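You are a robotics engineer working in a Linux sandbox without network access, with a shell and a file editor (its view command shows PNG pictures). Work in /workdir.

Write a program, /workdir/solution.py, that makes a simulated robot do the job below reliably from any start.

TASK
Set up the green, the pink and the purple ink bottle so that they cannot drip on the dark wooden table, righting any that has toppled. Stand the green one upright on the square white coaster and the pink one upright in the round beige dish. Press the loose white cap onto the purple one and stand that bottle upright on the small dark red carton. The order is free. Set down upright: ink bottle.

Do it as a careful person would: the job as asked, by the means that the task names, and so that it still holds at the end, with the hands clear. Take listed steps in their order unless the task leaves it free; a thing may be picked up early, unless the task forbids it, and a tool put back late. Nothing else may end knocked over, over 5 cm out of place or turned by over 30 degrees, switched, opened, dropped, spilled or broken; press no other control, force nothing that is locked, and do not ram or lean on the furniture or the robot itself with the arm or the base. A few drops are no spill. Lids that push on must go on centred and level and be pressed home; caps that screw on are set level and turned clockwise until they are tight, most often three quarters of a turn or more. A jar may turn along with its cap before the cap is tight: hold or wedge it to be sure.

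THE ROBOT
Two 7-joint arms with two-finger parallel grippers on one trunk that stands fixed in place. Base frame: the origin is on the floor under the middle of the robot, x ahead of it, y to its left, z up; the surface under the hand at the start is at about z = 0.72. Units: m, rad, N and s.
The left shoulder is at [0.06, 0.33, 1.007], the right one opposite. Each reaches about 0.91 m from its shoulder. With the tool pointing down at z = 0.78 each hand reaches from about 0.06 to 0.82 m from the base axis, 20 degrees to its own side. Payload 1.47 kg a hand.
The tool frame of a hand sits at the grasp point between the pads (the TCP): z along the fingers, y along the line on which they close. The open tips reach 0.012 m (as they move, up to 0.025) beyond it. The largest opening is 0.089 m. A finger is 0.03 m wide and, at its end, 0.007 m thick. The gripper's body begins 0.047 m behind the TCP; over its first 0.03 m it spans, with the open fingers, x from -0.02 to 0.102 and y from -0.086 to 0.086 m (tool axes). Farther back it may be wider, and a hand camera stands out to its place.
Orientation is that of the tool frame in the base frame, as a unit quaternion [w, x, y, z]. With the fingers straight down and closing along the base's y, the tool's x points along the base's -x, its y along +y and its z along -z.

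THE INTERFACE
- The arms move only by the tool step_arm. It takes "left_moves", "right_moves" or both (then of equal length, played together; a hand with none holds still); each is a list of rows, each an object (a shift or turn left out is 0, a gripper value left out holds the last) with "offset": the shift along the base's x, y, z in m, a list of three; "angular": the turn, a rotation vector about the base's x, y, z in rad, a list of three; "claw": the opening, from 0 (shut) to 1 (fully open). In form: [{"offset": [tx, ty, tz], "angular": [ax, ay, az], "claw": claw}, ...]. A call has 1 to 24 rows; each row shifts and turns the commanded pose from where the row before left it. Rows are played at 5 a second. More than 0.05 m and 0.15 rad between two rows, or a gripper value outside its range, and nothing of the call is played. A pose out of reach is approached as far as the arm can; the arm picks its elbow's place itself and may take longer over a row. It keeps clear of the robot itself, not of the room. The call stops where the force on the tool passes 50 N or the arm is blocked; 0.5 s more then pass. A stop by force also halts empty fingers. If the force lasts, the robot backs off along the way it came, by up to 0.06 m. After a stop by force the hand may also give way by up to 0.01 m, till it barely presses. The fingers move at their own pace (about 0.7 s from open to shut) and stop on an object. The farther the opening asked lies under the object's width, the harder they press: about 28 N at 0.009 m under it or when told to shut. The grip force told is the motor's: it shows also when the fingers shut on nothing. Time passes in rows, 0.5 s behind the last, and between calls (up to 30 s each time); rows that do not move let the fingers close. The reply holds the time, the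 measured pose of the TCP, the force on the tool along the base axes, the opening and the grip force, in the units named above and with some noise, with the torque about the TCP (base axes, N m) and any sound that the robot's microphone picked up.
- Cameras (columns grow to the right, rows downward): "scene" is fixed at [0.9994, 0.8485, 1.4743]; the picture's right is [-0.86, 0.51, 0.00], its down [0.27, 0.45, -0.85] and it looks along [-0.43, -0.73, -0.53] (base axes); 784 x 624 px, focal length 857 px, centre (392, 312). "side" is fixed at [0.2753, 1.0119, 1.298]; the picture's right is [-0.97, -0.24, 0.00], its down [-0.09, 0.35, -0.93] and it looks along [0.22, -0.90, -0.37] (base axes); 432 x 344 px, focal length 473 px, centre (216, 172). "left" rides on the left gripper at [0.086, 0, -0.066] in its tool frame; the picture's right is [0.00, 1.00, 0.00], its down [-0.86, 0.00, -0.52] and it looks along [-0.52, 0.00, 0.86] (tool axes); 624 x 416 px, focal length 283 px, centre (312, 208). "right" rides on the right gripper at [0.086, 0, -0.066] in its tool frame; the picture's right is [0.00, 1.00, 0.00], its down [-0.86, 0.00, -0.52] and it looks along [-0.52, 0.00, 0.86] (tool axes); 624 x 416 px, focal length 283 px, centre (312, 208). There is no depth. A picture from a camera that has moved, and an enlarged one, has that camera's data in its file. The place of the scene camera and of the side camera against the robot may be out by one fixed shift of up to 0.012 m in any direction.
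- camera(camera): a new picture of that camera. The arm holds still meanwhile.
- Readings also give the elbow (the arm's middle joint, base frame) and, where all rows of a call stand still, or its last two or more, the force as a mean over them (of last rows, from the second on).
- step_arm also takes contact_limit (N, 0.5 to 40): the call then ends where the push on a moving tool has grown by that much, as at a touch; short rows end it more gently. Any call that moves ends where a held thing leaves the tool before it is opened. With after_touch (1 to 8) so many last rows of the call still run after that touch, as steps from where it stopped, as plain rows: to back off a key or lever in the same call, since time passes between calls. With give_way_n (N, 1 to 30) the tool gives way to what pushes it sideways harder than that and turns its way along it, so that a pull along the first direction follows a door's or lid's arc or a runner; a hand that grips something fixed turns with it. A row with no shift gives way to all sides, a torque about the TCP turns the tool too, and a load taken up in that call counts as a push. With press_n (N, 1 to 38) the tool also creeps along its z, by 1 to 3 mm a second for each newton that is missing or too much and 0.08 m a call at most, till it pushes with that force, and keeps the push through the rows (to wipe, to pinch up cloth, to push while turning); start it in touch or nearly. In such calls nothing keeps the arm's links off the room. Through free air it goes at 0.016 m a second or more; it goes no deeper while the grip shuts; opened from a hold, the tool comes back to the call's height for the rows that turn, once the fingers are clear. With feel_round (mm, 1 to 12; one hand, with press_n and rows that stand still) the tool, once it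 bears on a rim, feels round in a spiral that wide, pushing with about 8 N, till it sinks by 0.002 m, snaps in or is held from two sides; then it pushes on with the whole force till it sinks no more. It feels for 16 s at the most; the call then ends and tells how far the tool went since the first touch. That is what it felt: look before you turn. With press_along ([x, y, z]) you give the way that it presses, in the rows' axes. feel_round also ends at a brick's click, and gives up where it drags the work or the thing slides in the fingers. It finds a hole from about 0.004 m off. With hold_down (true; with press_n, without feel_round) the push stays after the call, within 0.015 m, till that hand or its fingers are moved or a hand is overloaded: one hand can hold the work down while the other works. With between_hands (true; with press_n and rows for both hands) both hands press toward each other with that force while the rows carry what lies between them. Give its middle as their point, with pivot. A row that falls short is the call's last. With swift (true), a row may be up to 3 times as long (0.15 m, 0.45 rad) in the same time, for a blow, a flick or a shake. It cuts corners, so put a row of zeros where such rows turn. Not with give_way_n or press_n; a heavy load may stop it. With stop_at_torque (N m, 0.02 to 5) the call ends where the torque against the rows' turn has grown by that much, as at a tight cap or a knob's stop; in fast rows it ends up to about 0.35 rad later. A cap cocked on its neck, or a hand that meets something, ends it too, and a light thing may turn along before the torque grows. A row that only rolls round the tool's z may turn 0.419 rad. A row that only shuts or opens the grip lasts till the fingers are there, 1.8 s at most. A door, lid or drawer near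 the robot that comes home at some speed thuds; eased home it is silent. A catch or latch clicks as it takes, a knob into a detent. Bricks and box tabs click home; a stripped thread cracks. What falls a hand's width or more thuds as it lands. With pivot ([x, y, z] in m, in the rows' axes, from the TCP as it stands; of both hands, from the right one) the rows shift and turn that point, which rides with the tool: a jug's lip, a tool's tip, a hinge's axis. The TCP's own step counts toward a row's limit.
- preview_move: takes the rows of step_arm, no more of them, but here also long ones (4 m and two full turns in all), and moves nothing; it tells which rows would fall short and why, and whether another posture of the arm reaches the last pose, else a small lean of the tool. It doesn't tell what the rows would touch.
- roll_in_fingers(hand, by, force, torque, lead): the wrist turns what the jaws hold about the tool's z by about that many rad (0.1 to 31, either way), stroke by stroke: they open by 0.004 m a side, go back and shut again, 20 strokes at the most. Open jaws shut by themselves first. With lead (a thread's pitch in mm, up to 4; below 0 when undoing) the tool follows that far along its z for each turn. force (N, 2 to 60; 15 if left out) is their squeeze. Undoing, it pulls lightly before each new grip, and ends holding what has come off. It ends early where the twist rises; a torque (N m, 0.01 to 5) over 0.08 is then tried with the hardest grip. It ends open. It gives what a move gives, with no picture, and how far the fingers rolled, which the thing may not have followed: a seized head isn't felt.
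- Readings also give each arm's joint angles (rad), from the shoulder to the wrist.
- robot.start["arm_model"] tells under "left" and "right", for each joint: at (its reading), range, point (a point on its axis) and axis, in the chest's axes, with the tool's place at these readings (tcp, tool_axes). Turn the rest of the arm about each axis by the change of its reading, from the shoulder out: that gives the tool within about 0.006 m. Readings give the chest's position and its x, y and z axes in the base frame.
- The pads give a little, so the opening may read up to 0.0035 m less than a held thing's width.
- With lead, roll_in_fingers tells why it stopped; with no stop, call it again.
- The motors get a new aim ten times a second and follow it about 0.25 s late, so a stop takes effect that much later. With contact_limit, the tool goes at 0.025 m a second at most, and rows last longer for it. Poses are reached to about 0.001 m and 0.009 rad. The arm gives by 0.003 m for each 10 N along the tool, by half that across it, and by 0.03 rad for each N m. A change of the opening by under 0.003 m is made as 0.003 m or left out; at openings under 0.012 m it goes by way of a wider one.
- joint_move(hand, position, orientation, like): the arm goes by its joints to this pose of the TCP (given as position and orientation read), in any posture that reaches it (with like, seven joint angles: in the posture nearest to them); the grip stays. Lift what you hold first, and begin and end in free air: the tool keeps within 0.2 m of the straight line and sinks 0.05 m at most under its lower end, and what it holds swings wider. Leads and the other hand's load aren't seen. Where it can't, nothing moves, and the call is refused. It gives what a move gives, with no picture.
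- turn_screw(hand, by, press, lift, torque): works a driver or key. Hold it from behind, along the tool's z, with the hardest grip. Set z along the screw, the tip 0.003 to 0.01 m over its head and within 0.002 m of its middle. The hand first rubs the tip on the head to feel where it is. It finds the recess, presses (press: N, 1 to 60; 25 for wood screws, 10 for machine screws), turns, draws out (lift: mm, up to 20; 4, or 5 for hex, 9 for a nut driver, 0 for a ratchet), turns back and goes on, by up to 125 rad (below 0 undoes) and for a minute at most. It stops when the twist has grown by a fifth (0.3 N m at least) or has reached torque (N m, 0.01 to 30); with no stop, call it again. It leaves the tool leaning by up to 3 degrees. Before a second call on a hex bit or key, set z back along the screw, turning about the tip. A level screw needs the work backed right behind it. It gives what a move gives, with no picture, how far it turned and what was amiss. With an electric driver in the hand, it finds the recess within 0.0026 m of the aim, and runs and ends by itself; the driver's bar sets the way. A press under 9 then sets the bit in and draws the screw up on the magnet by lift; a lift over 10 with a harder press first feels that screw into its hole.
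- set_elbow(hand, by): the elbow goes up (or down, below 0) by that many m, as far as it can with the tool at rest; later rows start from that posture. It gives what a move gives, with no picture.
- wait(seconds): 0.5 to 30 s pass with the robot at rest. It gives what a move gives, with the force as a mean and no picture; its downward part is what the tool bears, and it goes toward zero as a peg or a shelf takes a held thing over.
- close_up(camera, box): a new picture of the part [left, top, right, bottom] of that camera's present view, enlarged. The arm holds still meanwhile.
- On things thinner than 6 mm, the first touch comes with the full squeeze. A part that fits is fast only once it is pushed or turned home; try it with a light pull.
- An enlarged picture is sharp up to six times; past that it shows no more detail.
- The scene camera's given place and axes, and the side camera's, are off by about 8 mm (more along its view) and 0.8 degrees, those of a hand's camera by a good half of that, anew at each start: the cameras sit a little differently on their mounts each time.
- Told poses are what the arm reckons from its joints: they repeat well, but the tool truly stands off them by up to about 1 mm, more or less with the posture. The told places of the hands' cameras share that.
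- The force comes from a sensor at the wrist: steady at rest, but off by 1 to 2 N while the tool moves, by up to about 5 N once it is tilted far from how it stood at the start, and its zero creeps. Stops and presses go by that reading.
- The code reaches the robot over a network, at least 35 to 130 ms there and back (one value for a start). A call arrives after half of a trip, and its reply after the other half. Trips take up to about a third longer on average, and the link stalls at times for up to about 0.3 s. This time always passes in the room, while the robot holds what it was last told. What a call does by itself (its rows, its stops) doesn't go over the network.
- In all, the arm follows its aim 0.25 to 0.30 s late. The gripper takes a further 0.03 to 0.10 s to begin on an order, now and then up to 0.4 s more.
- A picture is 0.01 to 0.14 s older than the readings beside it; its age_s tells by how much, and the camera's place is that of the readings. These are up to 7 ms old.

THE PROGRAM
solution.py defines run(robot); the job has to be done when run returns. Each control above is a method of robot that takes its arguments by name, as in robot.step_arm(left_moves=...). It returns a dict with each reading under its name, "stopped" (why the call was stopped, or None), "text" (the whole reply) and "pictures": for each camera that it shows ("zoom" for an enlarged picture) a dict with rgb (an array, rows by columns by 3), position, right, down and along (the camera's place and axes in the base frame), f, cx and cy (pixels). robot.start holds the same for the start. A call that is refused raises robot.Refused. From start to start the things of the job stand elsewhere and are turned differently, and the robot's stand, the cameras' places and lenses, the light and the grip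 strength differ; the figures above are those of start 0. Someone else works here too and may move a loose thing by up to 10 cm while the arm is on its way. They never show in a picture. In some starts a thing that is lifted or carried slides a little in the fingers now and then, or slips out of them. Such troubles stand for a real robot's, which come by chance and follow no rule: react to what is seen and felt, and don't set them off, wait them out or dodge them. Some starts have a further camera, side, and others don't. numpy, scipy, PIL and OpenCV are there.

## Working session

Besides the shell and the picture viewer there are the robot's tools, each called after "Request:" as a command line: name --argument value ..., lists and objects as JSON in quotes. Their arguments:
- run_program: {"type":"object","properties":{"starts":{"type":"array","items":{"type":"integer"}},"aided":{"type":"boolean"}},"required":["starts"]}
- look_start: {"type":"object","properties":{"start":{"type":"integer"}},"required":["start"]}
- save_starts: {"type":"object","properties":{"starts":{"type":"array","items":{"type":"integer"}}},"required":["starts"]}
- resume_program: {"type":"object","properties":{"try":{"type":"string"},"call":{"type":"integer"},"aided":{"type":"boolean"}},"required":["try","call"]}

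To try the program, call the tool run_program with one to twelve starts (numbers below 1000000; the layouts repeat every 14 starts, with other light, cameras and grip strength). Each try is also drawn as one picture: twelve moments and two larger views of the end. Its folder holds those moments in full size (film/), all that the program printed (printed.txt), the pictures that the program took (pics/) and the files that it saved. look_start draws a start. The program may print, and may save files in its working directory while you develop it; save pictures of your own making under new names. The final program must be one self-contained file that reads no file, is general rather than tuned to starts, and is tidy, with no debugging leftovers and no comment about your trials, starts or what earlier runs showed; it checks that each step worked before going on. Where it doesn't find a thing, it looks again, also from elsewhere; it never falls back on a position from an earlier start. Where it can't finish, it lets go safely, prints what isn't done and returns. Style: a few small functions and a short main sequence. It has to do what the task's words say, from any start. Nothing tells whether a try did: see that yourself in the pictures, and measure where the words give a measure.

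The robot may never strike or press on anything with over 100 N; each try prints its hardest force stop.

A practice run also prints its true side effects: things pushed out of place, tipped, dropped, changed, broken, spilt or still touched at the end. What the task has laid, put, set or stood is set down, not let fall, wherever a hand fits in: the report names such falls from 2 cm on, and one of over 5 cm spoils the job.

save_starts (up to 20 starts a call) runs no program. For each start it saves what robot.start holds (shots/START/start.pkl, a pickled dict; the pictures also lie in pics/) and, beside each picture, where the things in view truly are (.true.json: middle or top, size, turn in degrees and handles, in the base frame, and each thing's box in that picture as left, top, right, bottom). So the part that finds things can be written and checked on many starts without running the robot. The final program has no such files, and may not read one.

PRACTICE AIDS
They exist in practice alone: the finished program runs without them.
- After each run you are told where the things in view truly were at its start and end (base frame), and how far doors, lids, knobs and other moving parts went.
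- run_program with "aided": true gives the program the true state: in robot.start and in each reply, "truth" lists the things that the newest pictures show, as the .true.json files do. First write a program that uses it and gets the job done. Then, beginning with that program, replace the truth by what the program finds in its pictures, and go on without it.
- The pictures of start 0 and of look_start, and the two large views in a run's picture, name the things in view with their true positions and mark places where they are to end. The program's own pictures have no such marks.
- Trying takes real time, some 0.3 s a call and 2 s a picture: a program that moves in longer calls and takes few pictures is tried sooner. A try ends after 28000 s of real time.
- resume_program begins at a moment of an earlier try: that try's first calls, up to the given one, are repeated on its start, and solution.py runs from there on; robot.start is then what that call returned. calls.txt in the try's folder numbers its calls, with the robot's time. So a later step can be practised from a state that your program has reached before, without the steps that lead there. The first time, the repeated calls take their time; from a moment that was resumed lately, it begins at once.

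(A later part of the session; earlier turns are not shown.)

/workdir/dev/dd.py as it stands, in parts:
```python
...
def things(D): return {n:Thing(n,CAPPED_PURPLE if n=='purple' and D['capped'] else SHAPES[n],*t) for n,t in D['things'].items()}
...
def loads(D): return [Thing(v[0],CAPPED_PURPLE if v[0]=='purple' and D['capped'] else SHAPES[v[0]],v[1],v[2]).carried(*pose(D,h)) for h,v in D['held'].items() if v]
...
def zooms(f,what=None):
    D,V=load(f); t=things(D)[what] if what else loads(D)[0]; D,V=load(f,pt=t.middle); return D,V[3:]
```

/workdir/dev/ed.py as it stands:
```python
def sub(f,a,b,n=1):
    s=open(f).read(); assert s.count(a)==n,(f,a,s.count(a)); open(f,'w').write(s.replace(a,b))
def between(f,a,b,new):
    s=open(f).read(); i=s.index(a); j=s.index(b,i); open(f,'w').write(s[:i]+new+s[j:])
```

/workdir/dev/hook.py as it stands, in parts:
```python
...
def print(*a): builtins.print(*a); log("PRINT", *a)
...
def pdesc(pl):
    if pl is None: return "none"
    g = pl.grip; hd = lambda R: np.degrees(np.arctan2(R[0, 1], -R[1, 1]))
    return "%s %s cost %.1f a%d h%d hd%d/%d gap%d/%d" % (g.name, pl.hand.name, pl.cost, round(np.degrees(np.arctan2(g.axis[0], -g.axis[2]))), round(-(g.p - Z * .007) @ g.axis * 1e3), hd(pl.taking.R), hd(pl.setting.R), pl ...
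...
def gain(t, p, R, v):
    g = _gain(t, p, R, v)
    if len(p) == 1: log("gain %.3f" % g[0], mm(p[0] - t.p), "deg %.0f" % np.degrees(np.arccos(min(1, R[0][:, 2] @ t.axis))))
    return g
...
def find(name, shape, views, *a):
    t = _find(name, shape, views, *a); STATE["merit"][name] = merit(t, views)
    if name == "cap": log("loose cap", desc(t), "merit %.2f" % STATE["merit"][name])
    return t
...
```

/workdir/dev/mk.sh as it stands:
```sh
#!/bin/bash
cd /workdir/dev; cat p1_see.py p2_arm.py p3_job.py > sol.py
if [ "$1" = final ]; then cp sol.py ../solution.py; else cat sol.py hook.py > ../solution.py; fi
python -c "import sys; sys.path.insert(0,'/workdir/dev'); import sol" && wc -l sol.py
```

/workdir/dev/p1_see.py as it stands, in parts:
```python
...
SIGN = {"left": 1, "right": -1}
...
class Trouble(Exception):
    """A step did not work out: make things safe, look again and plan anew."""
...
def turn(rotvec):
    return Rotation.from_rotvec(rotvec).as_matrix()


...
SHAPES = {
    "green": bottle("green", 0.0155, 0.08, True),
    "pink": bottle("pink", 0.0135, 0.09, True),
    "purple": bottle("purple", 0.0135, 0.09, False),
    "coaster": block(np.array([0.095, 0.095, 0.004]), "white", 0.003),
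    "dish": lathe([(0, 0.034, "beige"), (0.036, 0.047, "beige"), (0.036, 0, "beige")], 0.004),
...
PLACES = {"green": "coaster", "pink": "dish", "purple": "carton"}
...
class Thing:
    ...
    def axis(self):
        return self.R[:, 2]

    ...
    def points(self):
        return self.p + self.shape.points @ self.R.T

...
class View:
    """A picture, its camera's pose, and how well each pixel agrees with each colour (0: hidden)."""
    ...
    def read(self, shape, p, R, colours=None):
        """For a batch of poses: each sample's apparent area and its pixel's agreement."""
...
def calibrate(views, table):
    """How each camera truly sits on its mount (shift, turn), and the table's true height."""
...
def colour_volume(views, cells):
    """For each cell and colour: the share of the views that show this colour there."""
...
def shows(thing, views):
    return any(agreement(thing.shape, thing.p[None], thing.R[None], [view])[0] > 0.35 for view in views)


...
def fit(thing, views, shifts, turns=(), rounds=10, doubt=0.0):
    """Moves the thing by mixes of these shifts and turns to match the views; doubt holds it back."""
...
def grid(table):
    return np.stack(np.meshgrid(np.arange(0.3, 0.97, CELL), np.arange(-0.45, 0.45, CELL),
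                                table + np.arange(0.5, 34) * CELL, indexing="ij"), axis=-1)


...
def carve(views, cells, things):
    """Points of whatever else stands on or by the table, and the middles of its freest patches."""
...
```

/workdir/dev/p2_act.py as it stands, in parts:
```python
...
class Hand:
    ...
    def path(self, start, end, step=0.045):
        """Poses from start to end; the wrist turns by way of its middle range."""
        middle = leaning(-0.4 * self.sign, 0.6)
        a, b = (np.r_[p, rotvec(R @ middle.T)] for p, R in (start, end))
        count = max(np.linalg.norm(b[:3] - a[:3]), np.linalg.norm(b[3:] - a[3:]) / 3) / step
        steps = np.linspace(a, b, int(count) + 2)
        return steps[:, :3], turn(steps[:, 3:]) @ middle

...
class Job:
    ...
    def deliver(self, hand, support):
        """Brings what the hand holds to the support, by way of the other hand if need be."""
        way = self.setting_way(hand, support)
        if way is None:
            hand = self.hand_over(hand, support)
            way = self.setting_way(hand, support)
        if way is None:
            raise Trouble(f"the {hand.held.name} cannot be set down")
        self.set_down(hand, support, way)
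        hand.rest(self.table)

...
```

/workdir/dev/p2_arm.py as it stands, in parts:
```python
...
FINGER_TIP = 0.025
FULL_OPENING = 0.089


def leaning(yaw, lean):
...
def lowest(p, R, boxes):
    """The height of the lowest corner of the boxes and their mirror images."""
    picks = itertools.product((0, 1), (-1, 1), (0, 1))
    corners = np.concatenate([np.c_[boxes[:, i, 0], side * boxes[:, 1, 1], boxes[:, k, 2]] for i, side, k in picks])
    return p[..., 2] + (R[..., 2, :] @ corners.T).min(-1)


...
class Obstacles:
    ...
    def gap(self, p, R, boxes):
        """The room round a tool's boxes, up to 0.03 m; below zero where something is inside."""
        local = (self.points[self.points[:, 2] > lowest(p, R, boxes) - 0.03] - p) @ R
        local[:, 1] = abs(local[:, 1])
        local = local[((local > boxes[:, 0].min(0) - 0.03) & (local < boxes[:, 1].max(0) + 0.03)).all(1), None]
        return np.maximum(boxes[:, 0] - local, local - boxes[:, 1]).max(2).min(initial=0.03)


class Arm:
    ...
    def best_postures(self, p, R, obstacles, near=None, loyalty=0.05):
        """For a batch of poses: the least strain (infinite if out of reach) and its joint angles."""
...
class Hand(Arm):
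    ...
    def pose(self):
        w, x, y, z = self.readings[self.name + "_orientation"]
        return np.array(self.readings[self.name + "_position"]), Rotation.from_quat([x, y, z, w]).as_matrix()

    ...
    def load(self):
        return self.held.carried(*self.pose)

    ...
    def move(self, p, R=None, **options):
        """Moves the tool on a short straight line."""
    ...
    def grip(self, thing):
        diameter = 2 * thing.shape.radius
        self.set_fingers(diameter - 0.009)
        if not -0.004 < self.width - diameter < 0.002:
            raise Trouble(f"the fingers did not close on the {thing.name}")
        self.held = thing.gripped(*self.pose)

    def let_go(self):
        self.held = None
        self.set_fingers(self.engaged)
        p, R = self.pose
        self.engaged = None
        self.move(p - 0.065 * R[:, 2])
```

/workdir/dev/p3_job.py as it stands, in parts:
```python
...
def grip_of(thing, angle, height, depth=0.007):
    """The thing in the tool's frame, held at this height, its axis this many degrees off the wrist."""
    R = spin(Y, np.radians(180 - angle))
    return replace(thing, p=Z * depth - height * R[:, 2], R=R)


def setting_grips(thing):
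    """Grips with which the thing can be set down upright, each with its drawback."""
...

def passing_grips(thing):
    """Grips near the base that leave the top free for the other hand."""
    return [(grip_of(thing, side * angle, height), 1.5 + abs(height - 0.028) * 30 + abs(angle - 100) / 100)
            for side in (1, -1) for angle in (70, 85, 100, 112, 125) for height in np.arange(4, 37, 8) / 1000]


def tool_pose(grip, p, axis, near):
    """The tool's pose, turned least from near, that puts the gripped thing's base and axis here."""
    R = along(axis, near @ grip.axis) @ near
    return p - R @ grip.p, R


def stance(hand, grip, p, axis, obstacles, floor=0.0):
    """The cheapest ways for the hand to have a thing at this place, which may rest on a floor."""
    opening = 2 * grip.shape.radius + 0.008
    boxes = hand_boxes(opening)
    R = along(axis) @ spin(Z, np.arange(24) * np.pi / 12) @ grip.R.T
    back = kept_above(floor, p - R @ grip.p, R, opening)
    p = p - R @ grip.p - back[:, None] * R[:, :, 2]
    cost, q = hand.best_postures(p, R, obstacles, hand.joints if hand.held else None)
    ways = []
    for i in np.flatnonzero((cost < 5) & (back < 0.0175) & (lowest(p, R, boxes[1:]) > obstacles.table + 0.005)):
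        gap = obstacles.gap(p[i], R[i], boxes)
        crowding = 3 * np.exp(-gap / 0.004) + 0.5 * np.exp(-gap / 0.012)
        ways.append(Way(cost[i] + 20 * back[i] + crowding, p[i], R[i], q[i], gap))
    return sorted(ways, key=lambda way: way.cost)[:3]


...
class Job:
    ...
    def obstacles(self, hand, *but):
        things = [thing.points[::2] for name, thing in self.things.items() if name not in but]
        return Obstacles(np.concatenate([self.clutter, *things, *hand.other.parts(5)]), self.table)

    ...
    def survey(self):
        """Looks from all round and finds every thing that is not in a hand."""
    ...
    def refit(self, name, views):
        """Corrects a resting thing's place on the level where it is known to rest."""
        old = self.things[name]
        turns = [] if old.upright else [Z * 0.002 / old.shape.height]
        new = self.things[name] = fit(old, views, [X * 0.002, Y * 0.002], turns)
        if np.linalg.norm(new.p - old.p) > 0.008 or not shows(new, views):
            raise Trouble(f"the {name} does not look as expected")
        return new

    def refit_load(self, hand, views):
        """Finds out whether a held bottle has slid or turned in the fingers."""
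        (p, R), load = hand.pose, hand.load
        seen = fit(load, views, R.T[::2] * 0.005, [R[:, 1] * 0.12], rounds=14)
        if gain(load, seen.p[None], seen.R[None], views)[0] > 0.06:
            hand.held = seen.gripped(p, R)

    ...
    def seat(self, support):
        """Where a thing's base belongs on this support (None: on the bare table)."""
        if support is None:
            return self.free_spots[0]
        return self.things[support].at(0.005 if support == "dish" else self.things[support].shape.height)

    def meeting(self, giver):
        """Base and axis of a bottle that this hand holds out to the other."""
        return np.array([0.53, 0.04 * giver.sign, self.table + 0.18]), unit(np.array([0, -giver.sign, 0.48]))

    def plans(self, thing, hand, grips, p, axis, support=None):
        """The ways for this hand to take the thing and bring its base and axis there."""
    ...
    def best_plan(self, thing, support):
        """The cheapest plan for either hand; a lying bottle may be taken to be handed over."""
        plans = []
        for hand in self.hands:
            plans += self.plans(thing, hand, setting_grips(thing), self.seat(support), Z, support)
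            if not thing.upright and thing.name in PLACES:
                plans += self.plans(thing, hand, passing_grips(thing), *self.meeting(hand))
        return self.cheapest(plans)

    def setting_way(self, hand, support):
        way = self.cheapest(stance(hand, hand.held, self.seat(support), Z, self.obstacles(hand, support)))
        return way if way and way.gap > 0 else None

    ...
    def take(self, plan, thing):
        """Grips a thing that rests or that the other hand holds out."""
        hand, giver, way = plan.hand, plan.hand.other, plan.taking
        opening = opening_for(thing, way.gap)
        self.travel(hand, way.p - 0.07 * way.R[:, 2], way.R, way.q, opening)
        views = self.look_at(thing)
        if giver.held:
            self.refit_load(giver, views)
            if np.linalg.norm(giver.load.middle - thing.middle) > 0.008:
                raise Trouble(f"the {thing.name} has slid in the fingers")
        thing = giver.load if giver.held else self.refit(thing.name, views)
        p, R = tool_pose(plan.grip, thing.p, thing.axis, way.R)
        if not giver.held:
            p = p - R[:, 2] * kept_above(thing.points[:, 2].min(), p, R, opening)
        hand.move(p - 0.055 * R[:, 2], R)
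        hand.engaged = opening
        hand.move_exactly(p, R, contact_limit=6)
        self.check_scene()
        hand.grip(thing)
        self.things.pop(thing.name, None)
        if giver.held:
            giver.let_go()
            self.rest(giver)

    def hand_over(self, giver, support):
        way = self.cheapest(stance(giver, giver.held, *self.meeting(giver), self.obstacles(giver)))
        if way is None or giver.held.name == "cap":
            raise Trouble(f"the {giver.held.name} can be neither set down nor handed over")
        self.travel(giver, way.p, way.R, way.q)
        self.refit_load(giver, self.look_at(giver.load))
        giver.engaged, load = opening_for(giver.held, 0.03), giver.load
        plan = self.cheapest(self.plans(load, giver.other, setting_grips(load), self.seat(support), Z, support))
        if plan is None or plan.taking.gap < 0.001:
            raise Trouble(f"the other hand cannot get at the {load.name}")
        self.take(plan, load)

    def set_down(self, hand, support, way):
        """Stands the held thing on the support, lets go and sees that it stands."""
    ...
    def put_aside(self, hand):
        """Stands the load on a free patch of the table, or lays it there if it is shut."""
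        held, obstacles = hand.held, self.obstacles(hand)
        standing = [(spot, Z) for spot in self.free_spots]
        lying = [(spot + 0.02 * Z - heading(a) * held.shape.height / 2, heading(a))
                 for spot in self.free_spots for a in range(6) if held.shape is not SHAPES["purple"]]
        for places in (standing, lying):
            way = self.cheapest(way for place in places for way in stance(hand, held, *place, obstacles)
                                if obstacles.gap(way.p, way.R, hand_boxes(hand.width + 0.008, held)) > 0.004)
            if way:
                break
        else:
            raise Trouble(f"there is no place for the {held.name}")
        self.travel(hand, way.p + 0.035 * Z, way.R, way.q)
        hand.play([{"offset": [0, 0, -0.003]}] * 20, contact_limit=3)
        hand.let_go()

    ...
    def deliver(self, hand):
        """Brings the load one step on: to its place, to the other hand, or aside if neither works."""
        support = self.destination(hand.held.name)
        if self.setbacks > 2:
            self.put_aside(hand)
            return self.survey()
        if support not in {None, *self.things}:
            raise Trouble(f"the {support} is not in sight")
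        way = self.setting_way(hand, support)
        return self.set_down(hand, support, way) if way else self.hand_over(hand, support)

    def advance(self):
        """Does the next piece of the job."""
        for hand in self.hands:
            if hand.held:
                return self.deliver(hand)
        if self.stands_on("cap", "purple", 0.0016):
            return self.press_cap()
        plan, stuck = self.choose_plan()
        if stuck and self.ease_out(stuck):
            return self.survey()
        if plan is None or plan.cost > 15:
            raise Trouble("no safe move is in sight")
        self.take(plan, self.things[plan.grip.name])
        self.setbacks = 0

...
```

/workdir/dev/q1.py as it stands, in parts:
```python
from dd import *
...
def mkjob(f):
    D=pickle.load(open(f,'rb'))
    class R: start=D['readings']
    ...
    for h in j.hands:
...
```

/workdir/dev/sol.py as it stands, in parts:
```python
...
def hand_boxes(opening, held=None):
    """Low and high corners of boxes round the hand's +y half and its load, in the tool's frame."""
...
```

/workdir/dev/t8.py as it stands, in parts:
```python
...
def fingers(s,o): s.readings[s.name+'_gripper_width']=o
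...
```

View /workdir/dev/m0.png

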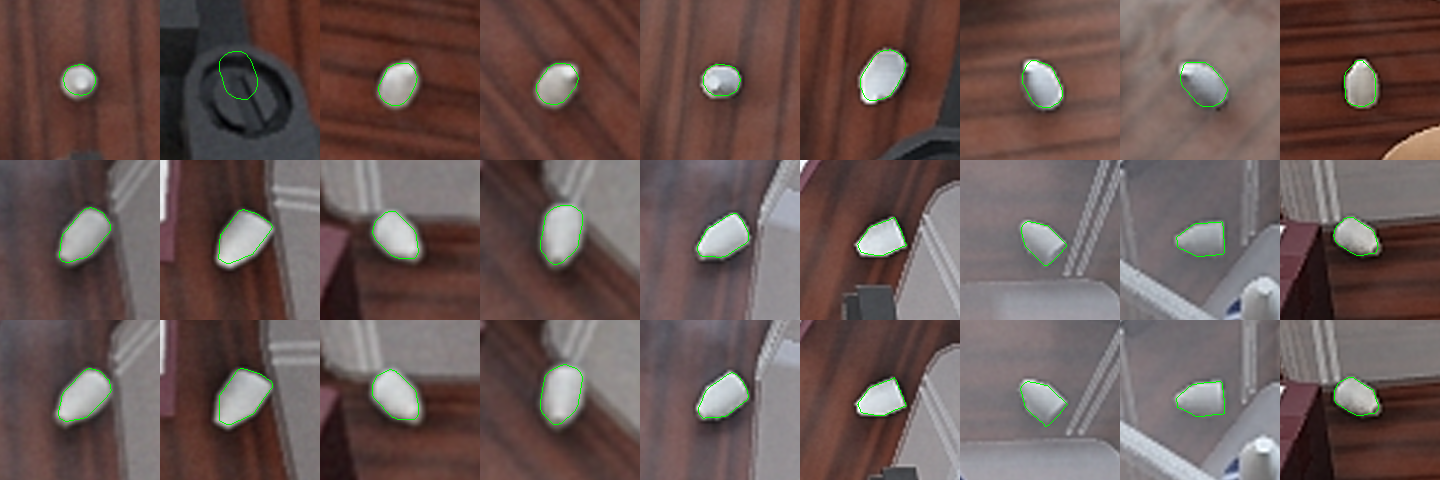

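```bash
cd /workdir/dev && python - <<'E'
from ed import *
f='p3_job.py'
between(f,'def passing_grips','def tool_pose','''def passing_grips(thing):
    """Grips near a bottle's base that leave the top free for the other hand."""
    return [(grip_of(thing, side * angle, height), 1.5 + abs(height - 0.028) * 30 + abs(angle - 100) / 100)
            for side in (1, -1) for angle in (70, 85, 100, 112, 125) for height in np.arange(4, 37, 8) / 1000]


def fetching_grips(cap):
    """Slanted grips with the fingers' corners that get a lying cap out of a tight spot."""
    choices = [(30, -0.0165, 0.04), (45, -0.0087, 0.032), (60, -0.004, 0.027),
               (150, 0.03, 0.04), (135, 0.0222, 0.032), (120, 0.0175, 0.027)]
    return [(grip_of(cap, side * angle, height, depth), 6) for side in (1, -1) for angle, height, depth in choices]


def can_stand(grip):
    """Whether the gripped thing's base sticks out beyond the fingers."""
    corners = np.array([(x, 0, z) for x in (-0.015, 0.015) for z in (0, FINGER_TIP)])
    return ((corners - grip.p) @ grip.axis).min() > -0.003


''')
between(f,'''    cost, q = hand.best_postures(p, R, obstacles, hand.joints''','''        gap = obstacles.gap(p[i]''','''    cost, q = hand.best_postures(p, R, obstacles, hand.joints if hand.held else None)
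    usable = (cost < 5) & (back < (0.0045 if grip.name == "cap" else 0.0175))
    usable &= lowest(p, R, boxes[1:]) > obstacles.table + 0.005
    usable &= hand.best_postures(p - STAND_OFF * R[:, :, 2], R, obstacles, q)[0] < 30
    ways = []
    for i in np.flatnonzero(usable):
''')
sub(f,'''            if not thing.upright and thing.name in PLACES:
                plans += self.plans(thing, hand, passing_grips(thing), *self.meeting(hand))
''','''            if not thing.upright and thing.name in PLACES:
                plans += self.plans(thing, hand, passing_grips(thing), *self.meeting(hand))
            elif not thing.upright:
                plans += self.plans(thing, hand, fetching_grips(thing), self.seat(None) + 0.02 * Z, thing.axis)
''')
sub(f,'''"""The cheapest plan for either hand; a lying bottle may be taken to be handed over."""''','''"""The cheapest plan for either hand; what lies may be taken to be handed over or put aside."""''')
sub(f,"return way if way and way.gap > 0 else None","return way if way and way.gap > 0 and can_stand(hand.held) else None")
sub(f,"way.p - 0.07 * way.R[:, 2]","way.p - STAND_OFF * way.R[:, 2]")
sub(f,'''        if way is None or giver.held.name == "cap":''','''        if way is None:''')
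sub(f,"standing = [(spot, Z) for spot in self.free_spots]","standing = [(spot, Z) for spot in self.free_spots if can_stand(held)]")
between(f,'''        if self.setbacks > 2:
            self.put_aside''','''    def advance''','''        known = support in {None, *self.things}
        way = known and self.setting_way(hand, support)
        if self.setbacks > 2 or hand.held.name == "cap" and way is None:
            self.put_aside(hand)
            self.survey()
        elif not known:
            raise Trouble(f"the {support} is not in sight")
        elif way:
            self.set_down(hand, support, way)
        else:
            self.hand_over(hand, support)

''')
between(f,'''        new = self.things[name] = fit(old''','''    def refit_load''','''        new = fit(old, views, [X * 0.002, Y * 0.002], turns, doubt=0.004)
        if np.linalg.norm(new.p - old.p) > 0.008 or not shows(new, views):
            del self.things[name]
            raise Trouble(f"the {name} does not look as expected")
        self.things[name] = new
        return new

''')
sub(f,"[R[:, 1] * 0.12], rounds=14)","[R[:, 1] * 0.12], doubt=0.025)")
f='p2_arm.py'
sub(f,"FULL_OPENING = 0.089\n","FULL_OPENING = 0.089\nSTAND_OFF = 0.07\n")
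sub(f,"self.move(p - 0.065 * R[:, 2])","self.move(p - STAND_OFF * R[:, 2])")
E
./mk.sh; cat > q12.py <<'E'
from q1 import *
import glob,time
exec(open('hook.py').read().split('def pdesc')[1].split('def dump')[0].join(['def pdesc','']))
for f in sorted(glob.glob('../runs/016_start203/*survey.pkl'))[1:4]:
    j,D=mkjob(f); D,V=load(f); cells=grid(D['table']); vol=colour_volume(V,cells); T=j.things
    c=T['cap']=find('cap',SHAPES['cap'],V,vol,cells,D['table'],[t for n,t in T.items() if n!='cap'])
    j.clutter,j.free_spots=carve(V,cells,T.values()); t0=time.time()
    pl=j.best_plan(c,'purple'); print(pdesc(pl),time.time()-t0)
    for h in j.hands:
        for g,_ in fetching_grips(c)+setting_grips(c):
            w=stance(h,g,c.p,c.axis,j.obstacles(h,'cap'),c.points[:,2].min())
            if w: print('  ',h.name,round(np.degrees(np.arctan2(g.axis[0],-g.axis[2]))),'%.1f %.4f'%(w[0].cost,w[0].gap),can_stand(g))
E
python q12.py
python - <<'E'
# replay of the in-hand refits
import sys; sys.path.insert(0,'/workdir/dev')
from q1 import *
for f in ['016_start200/d308','016_start200/d216','016_start200/d473','016_start200/d586']:
    f='../runs/%s_look.pkl'%f; D,V=zooms(f); l=loads(D)[0]; h=[h for h,v in D['held'].items() if v][0]; R=pose(D,h)[1]; o=[]
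    for i in range(6):
        s=fit(l,V,R.T[::2]*.005,[R[:,1]*.12],doubt=.025); o.append('%.1f/%.0f/%.2f'%(np.linalg.norm(s.middle-l.middle)*1e3,np.degrees(np.arccos(min(1,s.axis@l.axis))),gain(l,s.p[None],s.R[None],V)[0]))
    print(f,o)
    # a pretended slide: start from a wrong pose
    for d,a in ((.012,0),(-.012,0),(0,.3),(0,-.3)):
        w=Thing(l.name,l.shape,l.middle+d*l.axis-turn(R[:,1]*a)@l.axis*l.shape.height/2,turn(R[:,1]*a)@l.R)
        s=fit(w,V,R.T[::2]*.005,[R[:,1]*.12],doubt=.025); print('    ',d,a,'-> %.1f/%.0f gain %.2f'%(np.linalg.norm(s.middle-l.middle)*1e3,np.degrees(np.arccos(min(1,s.axis@l.axis))),gain(w,s.p[None],s.R[None],V)[0]))
E
```

```text
1241 sol.py
cap right cost 17.0 a-30 h12 hd-49/-49 gap-4/11 0.627598762512207
   left 60 245.8 -0.0176 False
   left -30 9.8 -0.0041 False
   left -45 21.2 -0.0075 False
   left -60 245.6 -0.0176 False
   right 60 245.5 -0.0176 False
   right 120 18214.8 -0.0348 False
   right -30 9.8 -0.0041 False
   right -45 21.2 -0.0075 False
   right -60 245.6 -0.0176 False
   right -120 18214.6 -0.0348 False
   right 88 669.2 -0.0216 True
   right -88 669.1 -0.0216 True
cap right cost 26.8 a-30 h12 hd-48/-48 gap-2/-5 0.6425116062164307
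   left 60 570.2 -0.0210 False
   left -30 7.7 -0.0030 False
   left -45 23.1 -0.0079 False
   left -60 570.0 -0.0210 False
   right 60 570.0 -0.0210 False
   right 120 17159.8 -0.0346 False
   right -30 7.7 -0.0030 False
   right -45 23.0 -0.0079 False
   right -60 570.0 -0.0210 False
   right -120 17159.6 -0.0346 False
   right 88 3881.3 -0.0287 True
   right -88 3881.3 -0.0287 True
cap right cost 27.0 a-45 h9 hd-49/-49 gap-7/15 0.6263368129730225
   left 60 231.8 -0.0173 False
   left -30 7.9 -0.0031 False
   left -45 20.2 -0.0073 False
   left -60 231.6 -0.0173 False
   right 60 231.5 -0.0173 False
   right 120 18306.1 -0.0349 False
   right -30 7.9 -0.0031 False
   right -45 20.2 -0.0073 False
   right -60 231.6 -0.0173 False
   right -120 18305.9 -0.0349 False
   right 88 626.4 -0.0213 True
   right -88 626.4 -0.0213 True
../runs/016_start200/d308_look.pkl ['1.2/0/0.01', '0.9/0/0.01', '1.1/1/0.01', '1.1/0/0.01', '1.2/0/0.01', '1.2/0/0.01']
     0.012 0 -> 3.3/0 gain 0.29
     -0.012 0 -> 11.7/5 gain 0.09
     0 0.3 -> 5.1/11 gain 0.30
     0 -0.3 -> 3.4/8 gain 0.37
../runs/016_start200/d216_look.pkl ['2.8/1/0.15', '2.8/1/0.15', '2.9/1/0.15', '2.9/1/0.15', '2.8/1/0.15', '2.8/1/0.15']
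     0.012 0 -> 2.6/1 gain 0.31
     -0.012 0 -> 3.5/0 gain 0.67
     0 0.3 -> 5.5/8 gain 0.40
     0 -0.3 -> 3.2/0 gain 0.47
../runs/016_start200/d473_look.pkl ['2.7/0/0.16', '2.7/0/0.16', '2.7/1/0.16', '2.7/1/0.16', '2.7/1/0.16', '2.7/1/0.16']
     0.012 0 -> 6.6/3 gain 0.19
     -0.012 0 -> 3.2/2 gain 0.47
     0 0.3 -> 2.7/1 gain 0.38
     0 -0.3 -> 4.1/2 gain 0.42
../runs/016_start200/d586_look.pkl ['1.8/1/0.02', '1.8/1/0.03', '1.8/1/0.03', '1.7/1/0.03', '1.8/1/0.03', '1.8/1/0.02']
     0.012 0 -> 15.5/0 gain 0.08
     -0.012 0 -> 2.3/0 gain 0.25
     0 0.3 -> 1.5/0 gain 0.77
     0 -0.3 -> 1.6/2 gain 0.66
```

```bash
cd /workdir/dev && python - <<'E'
from ed import *
between('p3_job.py','    choices = [(30, -0.0165','    return [(grip_of(cap','''    choices = [(30, -0.011, 0.04), (45, -0.006, 0.032), (60, -0.003, 0.027),
               (150, 0.027, 0.04), (135, 0.021, 0.032), (120, 0.017, 0.027)]
''')
E
./mk.sh; python q12.py | grep -E "cost|-30|-45"; sed -n 68,74p ../runs/016_start203/calls.txt
```

```text
1241 sol.py
cap right cost 14.4 a-30 h18 hd-49/-49 gap-2/10 0.6498963832855225
   left -30 7.1 -0.0026 False
   left -45 16.5 -0.0065 False
   right -30 7.1 -0.0026 False
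   right -45 16.5 -0.0065 False
cap right cost 20.7 a-30 h18 hd-48/-48 gap-1/-3 0.6407372951507568
   left -30 5.3 -0.0011 False
   left -45 17.7 -0.0068 False
   right -30 5.3 -0.0011 False
   right -45 17.7 -0.0068 False
cap right cost 24.6 a-45 h12 hd-49/-49 gap-6/13 0.637819766998291
   left -30 7.3 -0.0027 False
   left -45 17.7 -0.0068 False
   right -30 7.3 -0.0027 False
   right -45 17.7 -0.0068 False
68 105.1 s camera
69 106.4 s step_arm
70 108.8 s step_arm
71 110.2 s step_arm
72 111.2 s step_arm
73 112.8 s joint_move
74 114.3 s joint_move
```

```bash
cd /workdir/dev && cat > q13.py <<'E'
from q1 import *
import glob,time
f=sorted(glob.glob('../runs/016_start203/*survey.pkl'))[1]
j,D=mkjob(f); D,V=load(f); cells=grid(D['table']); vol=colour_volume(V,cells); T=j.things
c=T['cap']=find('cap',SHAPES['cap'],V,vol,cells,D['table'],[t for n,t in T.items() if n!='cap'])
j.clutter,j.free_spots=carve(V,cells,T.values()); print(c.p,c.axis,j.free_spots)
h=j.hands[1]; o=j.obstacles(h,'cap')
for g,_ in fetching_grips(c)[6:9]:
    w=stance(h,g,c.p,c.axis,o,c.points[:,2].min())[0]; b=hand_boxes(.023)
    loc=(o.points-w.p)@w.R; loc[:,1]=abs(loc[:,1]); G=np.maximum(b[:,0]-loc[:,None],loc[:,None]-b[:,1]).max(2)
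    for k in range(len(b)): i=G[:,k].argmin(); print(k,'%.4f'%G[i,k],o.points[i],(o.points[i]-c.p)@c.axis)
    print()
cl=j.clutter[np.linalg.norm(j.clutter[:,:2]-c.p[:2],axis=1)<.06]
im=np.zeros((31,31),int)
for p in cl:
    i=np.int32(np.round((c.p[:2]-p[:2])/.005))+15; z=int((p[2]-j.table)*200)+1
    im[tuple(i)]=z if im[tuple(i)]==0 else min(z,im[tuple(i)])
for p in c.points: im[tuple(np.int32(np.round((c.p[:2]-p[:2])/.005))+15)]=-1
print('\n'.join(''.join('%3s'%('.' if v==0 else 'C' if v<0 else v) for v in r) for r in im[4:27]))
E
python q13.py
```

```text
[ 0.695 -0.139  0.728] [-0.647  0.763  0.   ] [[ 0.555  0.02   0.721]
 [ 0.595  0.2    0.721]
 [ 0.595 -0.04   0.721]
 [ 0.595 -0.045  0.721]
 [ 0.48  -0.21   0.721]
 [ 0.46  -0.205  0.721]
 [ 0.595  0.285  0.721]
 [ 0.595  0.28   0.721]]
0 0.0010 [ 0.68  -0.15   0.743] 0.0011528260593451957
1 0.0002 [ 0.675 -0.145  0.758] 0.008200012312586212
2 0.0015 [ 0.701 -0.08   0.774] 0.04136699616891348
3 -0.0026 [ 0.705 -0.062  0.778] 0.05188264061356578
4 0.0023 [ 0.708 -0.052  0.779] 0.05816204574268242
5 0.0109 [0.66  0.002 0.746] 0.13027480344643588
6 0.0211 [0.608 0.089 0.823] 0.22999854937169537
7 0.0137 [ 0.665 -0.13   0.848] 0.026108307892530085

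0 0.0005 [ 0.685 -0.155  0.743] -0.005894360193895675
1 -0.0031 [ 0.675 -0.145  0.758] 0.008200012312586212
2 0.0006 [ 0.66  -0.145  0.778] 0.017899801851923035
3 -0.0065 [ 0.701 -0.075  0.781] 0.0441257283952452
4 -0.0050 [ 0.63  -0.14   0.808] 0.0411133040040588
5 0.0036 [ 0.63  -0.13   0.848] 0.048741150150982765
6 0.0277 [0.615 0.092 0.843] 0.2276330348334816
7 -0.0057 [ 0.715 -0.135  0.858] -0.010038246978721535

0 0.0001 [ 0.685 -0.155  0.738] -0.005894360193895676
1 -0.0041 [ 0.68  -0.15   0.753] 0.0011528260593451967
2 -0.0050 [ 0.665 -0.145  0.778] 0.01466653867214414
3 -0.0068 [ 0.65  -0.14   0.793] 0.02818025128494294
4 -0.0167 [ 0.645 -0.135  0.818] 0.03522743753818396
5 -0.0100 [ 0.65  -0.13   0.858] 0.03580809743186691
6 0.0327 [ 0.61  -0.15   0.888] 0.04641851057625072
7 -0.0128 [ 0.71  -0.14   0.863] -0.010618906872404618

  .  .  .  .  .  .  .  .  .  .  .  .  .  .  .  .  .  .  .  .  .  .  .  .  .  .  .  .  .  .  .
  .  .  .  .  .  .  .  .  .  1  .  .  .  .  .  .  .  .  .  .  . 26  .  .  .  .  .  .  .  .  .
  .  .  .  .  .  .  .  .  .  1  .  .  .  . 32  .  .  . 26 26 26 20 26  .  .  .  .  .  .  .  .
  .  .  .  .  .  .  .  .  1  .  .  .  .  . 26 26 26 26 26 20 20 20 14 14  .  .  .  .  .  .  .
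  .  .  .  .  .  .  .  .  2  .  .  .  .  . 26 20 20 20 26 14 14 14  8  8  8  .  .  .  .  .  .
  .  .  .  .  .  .  .  .  .  .  .  .  .  . 26 20 14 14  2  1  1  1  1  1  1  1  .  .  .  .  .
  .  .  .  .  .  .  .  .  .  .  .  .  . 26 26 20 14  8  1  1  1  1  1  1  1  1  .  .  .  .  .
  .  .  .  .  .  .  .  .  .  .  .  .  . 26 20 20  8  1  1  1  1  1  1  1  1  1  1  .  .  .  .
  .  .  .  .  .  .  .  .  .  .  .  .  .  .  . 14  8  1  1  1  1  1  1  1  1  1  1  .  .  .  .
  .  .  .  .  .  .  .  .  .  .  .  .  .  .  .  .  8  1  1  1  1  1  1  1  1  1  1  .  .  .  .
  .  .  .  .  .  .  .  .  .  .  .  .  .  C  C  C  .  1  1  1  1  1  1  1  1  1  1  .  .  .  .
  .  .  .  .  .  .  .  .  .  .  .  .  C  C  C  C  .  .  1  1  1  1  1  1  1  1  1  .  .  .  .
  .  .  .  .  .  .  .  .  .  .  .  .  C  C  C  C  C  .  .  1  1  1  1  1  1  1  1  .  .  .  .
  .  .  .  .  .  .  .  .  .  .  .  C  C  C  C  C  .  .  1  1  1  1  1  1  1  1  1  .  .  .  .
  .  .  .  .  .  .  .  .  .  .  .  C  C  C  C  .  .  1  1  1  1  1  1  1  1  1  1  .  .  .  .
  .  .  .  .  .  .  .  .  .  .  .  .  .  .  .  .  8  2  1  1  1  1  1  1  1  1  1  .  .  .  .
  .  .  .  .  .  .  .  .  .  .  .  .  .  .  . 14  8  2  1  1  1  1  1  1  1  1  .  .  .  .  .
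  .  .  .  .  .  .  .  .  .  .  .  .  . 26 20 14  8  2  1  1  1  1  1  1  1  1  .  .  .  .  .
  .  .  .  .  .  .  .  .  .  .  .  .  . 26 20 14  8  2  1  1  1  1  1  1  1  .  .  .  .  .  .
  .  .  .  .  .  .  .  .  .  .  .  .  . 26 20 14  8  2  1  1  1  1  1  1  .  .  .  .  .  .  .
  .  .  .  .  .  .  .  .  .  .  .  .  . 26 20 14  8  2  1  1  1  1  1  .  .  .  .  .  .  .  .
  .  .  .  .  .  .  .  .  .  .  .  .  . 26 20 14  8  2  1  1  1  1  .  .  .  .  .  .  .  .  .
  .  .  .  .  .  .  .  .  .  .  .  .  . 26 20 14  8  2  1  1  .  .  .  .  .  .  .  .  .  .  .
```

```bash
cd /workdir/dev && python - <<'E'
from ed import *
sub('p3_job.py','self.seat(None) + 0.02 * Z, thing.axis','self.seat(None) + 0.15 * Z, thing.axis')
E
./mk.sh; python q12.py | grep -E "cost"
```

```text
1241 sol.py
cap left cost 13.4 a-30 h18 hd-49/-49 gap-2/30 0.6395120620727539
cap left cost 11.6 a-30 h18 hd-48/-48 gap-1/30 0.6485943794250488
cap left cost 13.6 a-30 h18 hd-49/-49 gap-2/30 0.6527810096740723
```

Request:
resume_program --try "016_start203" --call 71 --aided true

```text
start 203: the program ran to its end; ended at 156 s after 40 calls; force stops 0; side effects: ink refill/cap tipped; picture: runs/017_start203/film.png
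truly, at the start (base frame, m): ink refill middle [0.62, 0.097, 0.79], turned -180.0 degrees; coaster blank middle [0.467, -0.085, 0.722], turned 61.0 degrees; ink refill middle [0.697, 0.007, 0.734], turned 83.0 degrees; sorting dish middle [0.49, 0.14, 0.738], turned 180.0 degrees; ink refill middle [0.551, -0.198, 0.765], turned 83.0 degrees; gems carton middle [0.747, -0.055, 0.75], turned -15.0 degrees; file folder middle [0.651, 0.591, 0.903], turned -133.0 degrees; file folder middle [0.651, 0.59, 0.897], turned -133.0 degrees; file folder middle [0.665, 0.595, 0.908], turned -133.0 degrees; file folder middle [0.675, 0.599, 0.913], turned -133.0 degrees; ring binder middle [0.649, 0.591, 0.869], turned -133.0 degrees; paper pad middle [0.645, 0.585, 0.789], turned -178.0 degrees; wire tray middle [0.645, 0.585, 0.79], turned 180.0 degrees; paper pad middle [0.645, 0.585, 0.773], turned 180.0 degrees; ink refill cap middle [0.625, -0.2, 0.825], turned 180.0 degrees; ink refill middle [0.625, -0.2, 0.769], turned 180.0 degrees
truly, at the end (base frame, m): ink refill middle [0.62, 0.097, 0.79], turned -180.0 degrees; coaster blank middle [0.467, -0.085, 0.722], turned 61.0 degrees; ink refill middle [0.697, 0.007, 0.734], turned 83.0 degrees; sorting dish middle [0.49, 0.14, 0.738], turned 180.0 degrees; ink refill middle [0.551, -0.198, 0.765], turned 83.0 degrees; gems carton middle [0.747, -0.055, 0.75], turned -15.0 degrees; ink refill cap middle [0.625, -0.2, 0.825], turned 180.0 degrees; packing tape middle [0.495, 0.285, 0.744], turned 180.0 degrees; ink refill cap middle [0.62, 0.097, 0.841], turned -180.0 degrees; ink refill middle [0.625, -0.2, 0.769], turned 180.0 degrees; storage box middle [0.66, -0.2, 0.795], turned 180.0 degrees; file folder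 middle [0.651, 0.591, 0.903], turned -133.0 degrees; file folder middle [0.651, 0.59, 0.897], turned -133.0 degrees; ring binder middle [0.649, 0.591, 0.869], turned -133.0 degrees; file folder middle [0.665, 0.595, 0.908], turned -133.0 degrees; file folder middle [0.675, 0.599, 0.913], turned -133.0 degrees
truly, parts that move: clamp lamp power switch slides from 0 (shut) to 14 (open) mm: 0 at the start, 0 to 0 on the way, 0 at the end
Traceback (most recent call last):
  File "solution.py", line 1326, in run
    try: _run(Spy(robot))
         ~~~~^^^^^^^^^^^^
  File "solution.py", line 1224, in run
    job.survey()
    ~~~~~~~~~~^^
  File "solution.py", line 1263, in g
    r = f(self, *a, **k)
  File "solution.py", line 870, in survey
    first = [View(name, self.robot.start["pictures"][name]) for name in SIGN]
                        ~~~~~~~~~~~~~~~~~~~~~~~~~~~~^^^^^^
KeyError: 'left'
```

```bash
cd /workdir/dev && python - <<'E'
from ed import *
sub('p3_job.py','''first = [View(name, self.robot.start["pictures"][name]) for name in SIGN]''','''first = [View(name, picture) for name, picture in self.robot.start["pictures"].items() if name in SIGN]''')
E
./mk.sh
```

```text
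1241 sol.py
```

Request:
resume_program --try "016_start203" --call 71 --aided true

```text
start 203: the program ran to its end; ended at 1494 s after 1082 calls; force stops 0; side effects: none; picture: runs/018_start203/film.png
truly, at the start (base frame, m): ink refill middle [0.62, 0.097, 0.79], turned -180.0 degrees; coaster blank middle [0.467, -0.085, 0.722], turned 61.0 degrees; ink refill middle [0.697, 0.007, 0.734], turned 83.0 degrees; sorting dish middle [0.49, 0.14, 0.738], turned 180.0 degrees; ink refill middle [0.551, -0.198, 0.765], turned 83.0 degrees; gems carton middle [0.747, -0.055, 0.75], turned -15.0 degrees; file folder middle [0.651, 0.591, 0.903], turned -133.0 degrees; file folder middle [0.651, 0.59, 0.897], turned -133.0 degrees; file folder middle [0.665, 0.595, 0.908], turned -133.0 degrees; file folder middle [0.675, 0.599, 0.913], turned -133.0 degrees; ring binder middle [0.649, 0.591, 0.869], turned -133.0 degrees; paper pad middle [0.645, 0.585, 0.789], turned -178.0 degrees; wire tray middle [0.645, 0.585, 0.79], turned 180.0 degrees; paper pad middle [0.645, 0.585, 0.773], turned 180.0 degrees; ink refill cap middle [0.625, -0.2, 0.825], turned 180.0 degrees; ink refill middle [0.625, -0.2, 0.769], turned 180.0 degrees
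truly, at the end (base frame, m): ink refill middle [0.468, -0.084, 0.764], turned 165.0 degrees; coaster blank middle [0.467, -0.085, 0.722], turned 61.0 degrees; ink refill middle [0.489, 0.14, 0.77], turned 48.0 degrees; sorting dish middle [0.49, 0.14, 0.738], turned 180.0 degrees; ink refill middle [0.754, -0.059, 0.825], turned 82.0 degrees; gems carton middle [0.755, -0.058, 0.75], turned -13.0 degrees; ink refill cap middle [0.489, 0.14, 0.826], turned 48.0 degrees; ink refill cap middle [0.627, -0.208, 0.825], turned 175.0 degrees; packing tape middle [0.495, 0.285, 0.744], turned 180.0 degrees; ink refill cap middle [0.468, -0.084, 0.815], turned 165.0 degrees; ink refill middle [0.627, -0.208, 0.769], turned 175.0 degrees; storage box middle [0.662, -0.211, 0.795], turned 175.0 degrees; file folder middle [0.651, 0.591, 0.903], turned -133.0 degrees; file folder middle [0.651, 0.59, 0.897], turned -133.0 degrees; ring binder middle [0.649, 0.591, 0.869], turned -133.0 degrees; file folder middle [0.665, 0.595, 0.908], turned -133.0 degrees
truly, parts that move: clamp lamp power switch slides from 0 (shut) to 14 (open) mm: 0 at the start, 0 to 0 on the way, 0 at the end
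Looking again: no safe move is in sight
Looking again: the left hand was stopped: stopped in row 2 (left hand): the force on the tool changed by as much as was asked; the commanded pose now lies on the row's line, as far along as the tool got
Looking again: the left hand was stopped: stopped in row 2 (left hand): the force on the tool changed by as much as was asked; the commanded pose now lies on the row's line, as far along as the tool got
Looking again: the left hand was stopped: stopped in row 2 (left hand): the force on the tool changed by as much as was asked; the commanded pose now lies on the row's line, as far along as the tool got
Looking again: no safe move is in sight
Looking again: the left hand was stopped: stopped in row 2 (left hand): the force on the tool changed by as much as was asked; the commanded pose now lies on the row's line, as far along as the tool got
Looking again: no safe move is in sight
Looking again: the left hand was stopped: stopped in row 2 (left hand): the force on the tool changed by as much as was asked; the commanded pose now lies on the row's line, as far along as the tool got
Looking again: the right hand was stopped: stopped in row 2 (right hand): the force on the tool changed by as much as was asked; the commanded pose now lies on the row's line, as far along as the tool got
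Looking again: the left hand was stopped: stopped in row 2 (left hand): the force on the tool changed by as much as was asked; the commanded pose now lies on the row's line, as far along as the tool got
Looking again: the left hand was stopped: stopped in row 2 (left hand): the force on the tool changed by as much as was asked; the commanded pose now lies on the row's line, as far along as the tool got
Looking again: the left hand was stopped: stopped in row 2 (left hand): the force on the tool changed by as much as was asked; the commanded pose now lies on the row's line, as far along as the tool got
All three bottles stand in their places and the purple one is capped.
```

```bash
cd /workdir/dev && grep -E "cap|PRINT|PUT_|SET_D|PRESS|stopped in" ../runs/018_start203/log.txt | grep -v -E "loose|SURVEY|PLAN|PRINT Looking again: the (left|right) hand was|merit" | sed -E 's/ q \[[^]]*\]//; s/ el \[[^]]*\]//' | cut -c1-150 | head -75
```

```text
 227.9 SET_DOWN
 239.2   #113 step_ l 16 [0.4905, 0.1392, 0.8051] F [0.4, -0.2, -0.5] w 0.0272   stopped in row 10 (left hand): the force on the tool changed by as mu
 269.3 SET_DOWN
 281.7   #164 step_ l 16 [0.4675, -0.0814, 0.7901] F [0.7, -0.5, -0.4] w 0.0308   stopped in row 10 (left hand): the force on the tool changed by as m
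 291.4 PRINT Looking again: no safe move is in sight
 327.8 taking cap left cost 14.6 a-30 h18 hd-51/-51 gap-3/30
 355.3 refit cap p[0.6935, -0.1416, 0.7229] a[-0.63, 0.78, 0.0] err [-0.4, -3.0, -4.1] tilt 90/90
 356.8   #225 step_ l 2 [0.6772, -0.117, 0.7474] F [1.1, -1.5, -0.6] w 0.0228   stopped in row 2 (left hand): the force on the tool changed by as much
 403.7 taking cap left cost 14.4 a-30 h18 hd-50/-50 gap-3/30
 430.7 refit cap p[0.6935, -0.1413, 0.7229] a[-0.64, 0.77, 0.0] err [-0.6, -2.8, -4.1] tilt 90/90
 432.4   #279 step_ l 2 [0.6777, -0.1184, 0.7472] F [2.1, -0.3, 0.7] w 0.0228   stopped in row 2 (left hand): the force on the tool changed by as much
 478.0 taking cap left cost 11.9 a-30 h18 hd-48/-48 gap-1/30
 505.8 refit cap p[0.6937, -0.1414, 0.7229] a[-0.65, 0.76, 0.0] err [-0.4, -3.0, -4.1] tilt 90/90
 507.2   #331 step_ l 2 [0.6793, -0.1189, 0.7469] F [1.1, -1.2, -0.4] w 0.0228   stopped in row 2 (left hand): the force on the tool changed by as muc
 559.0 PRINT Looking again: no safe move is in sight
 613.5 taking cap left cost 14.5 a-30 h18 hd-50/-50 gap-3/30
 641.2 refit cap p[0.6935, -0.1414, 0.7229] a[-0.63, 0.77, 0.0] err [-0.4, -2.9, -4.1] tilt 90/90
 642.8   #421 step_ l 2 [0.6757, -0.1127, 0.7473] F [0.8, -0.6, -0.8] w 0.0228   stopped in row 2 (left hand): the force on the tool changed by as muc
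 690.7 PRINT Looking again: no safe move is in sight
 745.7 taking cap left cost 14.9 a-30 h18 hd-50/-50 gap-3/30
 774.0 refit cap p[0.6936, -0.1413, 0.7229] a[-0.64, 0.77, 0.0] err [-0.4, -2.8, -4.1] tilt 90/90
 775.7   #509 step_ l 2 [0.6771, -0.118, 0.7473] F [1.8, -1.7, 1.1] w 0.0228   stopped in row 2 (left hand): the force on the tool changed by as much
 825.8 taking cap right cost 15.0 a-30 h18 hd-50/-50 gap-3/30
 858.8 refit cap p[0.694, -0.1402, 0.7229] a[-0.56, 0.83, 0.0] err [0.8, -1.1, -4.1] tilt 90/90
 860.4   #567 step_ r 2 [0.6806, -0.1148, 0.747] F [0.8, -2.6, 0.9] w 0.0232   stopped in row 2 (right hand): the force on the tool changed by as muc
 917.0 taking cap left cost 10.2 a-30 h18 hd-50/-50 gap0/30
 943.2 refit cap p[0.6937, -0.1413, 0.7229] a[-0.64, 0.77, 0.0] err [-0.4, -2.9, -4.1] tilt 90/90
 944.9   #626 step_ l 2 [0.6767, -0.1171, 0.7472] F [1.3, -2.8, 0.8] w 0.0228   stopped in row 2 (left hand): the force on the tool changed by as much
 994.7 taking cap left cost 10.4 a-30 h18 hd-50/-50 gap0/29
1023.6 refit cap p[0.6936, -0.1412, 0.7229] a[-0.63, 0.77, 0.0] err [-0.4, -2.7, -4.1] tilt 90/90
1025.1   #682 step_ l 2 [0.6761, -0.1154, 0.7474] F [0.9, -1.8, -0.2] w 0.0228   stopped in row 2 (left hand): the force on the tool changed by as muc
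1076.8 taking cap left cost 10.6 a-30 h18 hd-50/-50 gap0/30
1104.6 refit cap p[0.6938, -0.1414, 0.7229] a[-0.65, 0.76, 0.0] err [-0.4, -3.0, -4.1] tilt 90/90
1106.3   #738 step_ l 2 [0.6762, -0.1182, 0.7472] F [0.2, -1.3, 0.0] w 0.0228   stopped in row 2 (left hand): the force on the tool changed by as much
1154.2 taking cap right cost 10.0 a-30 h18 hd-50/-50 gap2/30
1185.6 refit cap p[0.6941, -0.1401, 0.7229] a[-0.59, 0.81, 0.0] err [0.6, -1.3, -4.1] tilt 90/90
1194.3 PUT_ASIDE
1211.8   #812 step_ r 20 [0.4458, -0.1941, 0.7483] F [0.1, -1.6, -0.2] w 0.0148   stopped in row 16 (right hand): the force on the tool changed by as 
1268.2 taking cap right cost 5.0 a88 h17 hd172/44 gap29/8
1292.9 refit cap p[0.4713, -0.2017, 0.7229] a[-0.99, 0.12, -0.0] err [1.4, 0.7, -4.1] tilt 90/90
1301.8 SET_DOWN
1321.3   #899 step_ r 16 [0.5343, -0.2148, 0.8259] F [0.2, -0.2, 1.6] w 0.0148   stopped in row 6 (right hand): the force on the tool changed by as mu
1325.5 refit cap p[0.5483, -0.1987, 0.8054] a[0.0, 0.0, 1.0] err [0.3, 3.3, -4.6] tilt 0/0
1335.4 taking cap right cost 2.1 a-12 h19 hd180/164 gap6/11
1345.3 refit cap p[0.5482, -0.1985, 0.8054] a[0.0, 0.0, 1.0] err [0.2, 3.5, -4.6] tilt 0/0
1351.1 SET_DOWN
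1364.1   #953 step_ r 16 [0.5464, -0.1953, 0.8364] F [0.4, -0.5, 0.1] w 0.0148   stopped in row 8 (right hand): the force on the tool changed by as mu
1368.9 refit cap p[0.5514, -0.1958, 0.8054] a[0.0, 0.0, 1.0] err [0.4, 1.2, -5.6] tilt 0/0
1374.1 PRESS_CAP
1387.1   #984 step_ r 10 [0.5515, -0.1952, 0.8579] F [0.6, -0.4, 0.1] w 0.0   stopped in row 4 (right hand): the force on the tool changed by as muc
1423.2 SET_DOWN
1439.8   #1033 step_ r 16 [0.7503, -0.0581, 0.8568] F [0.3, -1.0, -0.6] w 0.0276   stopped in row 10 (right hand): the force on the tool changed by as
1494.1 PRINT All three bottles stand in their places and the purple one is capped.
```

```bash
cd /workdir/dev && for d in ../runs/01[5678]_*; do echo -n "$(grep -m1 SURVEY $d/log.txt | awk '{print $4}') "; done; echo; cat > q14.py <<'E'
from q1 import *
import glob
for d in ['018_start203','016_start203','016_start200','016_start201','016_start202','016_start204','016_start205','016_start207']:
    D=pickle.load(open(sorted(glob.glob('../runs/%s/*survey.pkl'%d))[0],'rb'))
    V=[View(c,p) for _,c,p in D['last']]
    m,t=calibrate(V,.72); print(d,'%.4f vs %.4f'%(t,D['table']),[np.round(m[c]*1e3,1) for c in ('left','right')],np.round(D['mounts']['left']*1e3,1))
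E
python q14.py
```

```text
0.7203 0.7197 0.7203 0.7210 0.7206 0.7202 0.7199 0.7204 0.7201 0.7207 0.7201 0.7189 0.7205 0.7196 0.7209 0.7210 0.7200 0.7209 0.7206 0.7195 0.7213 0.7204 0.7202 0.7202  0.7154 
018_start203 0.7154 vs 0.7154 [array([ 3.6, -0.4, -4.8,  2.3, -4.7,  0.4]), array([ 1. , -1.6, 12.5,  8.1, -1.7,  1.7])] [ 3.6 -0.4 -4.8  2.3 -4.7  0.4]
016_start203 0.7180 vs 0.7210 [array([ 3.3, -1.3, -8.8,  1.4, -5.5, -1.6]), array([ 2.2, -1.9,  9. ,  9.1, -2.5,  0.3])] [  2.2  -1.8 -14.4   1.2  -5.3  -0.3]
016_start200 0.7166 vs 0.7205 [array([-0.4, -0.4,  7.4, -1.5,  0.5, -3.6]), array([-0.4,  5.4,  6.3,  3.4, -3. ,  5.8])] [-1.1 -0.7  0.6 -1.3  0.4 -4.5]
016_start201 0.7155 vs 0.7196 [array([ -0.7,  -3.5,  10.9, -10. ,  -2.6,   1.2]), array([ -5.2,  -2.1,   1. , -10. ,  10.1,  -5.8])] [-1.8 -4.   3.1 -9.  -2.9  1.8]
016_start202 0.7181 vs 0.7209 [array([-2.6,  4.2, 15.8,  0.3,  9.7,  6.9]), array([ 2.8,  0.4, 10.9, -2.3, -3.5,  1.6])] [-2.9  4.   9.7 -0.3  7.8  5.1]
016_start204 0.7132 vs 0.7200 [array([ 0.2,  2.9, 16.2,  3. ,  5.4, -1.3]), array([-6.3,  0.8, 18.6, -6.4,  5.3,  3. ])] [-2.6  2.   4.7  4.5  5.4  2.9]
016_start205 0.7188 vs 0.7209 [array([ 0.6, -1.5,  2.5, -0.8, -0. , -1.1]), array([ 2. , -5.7,  2.9,  2.8,  4.4,  1.7])] [-0.1 -1.5 -1.9 -0.7  0.  -2.7]
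016_start207 0.7177 vs 0.7206 [array([ 5.3,  0.4,  5. , -0.2, -6.9,  4.7]), array([-1.6, -0.1,  9.6, -8. , -2.9, -3.6])] [ 4.5 -0.  -0.1 -0.2 -7.   4.7]
```

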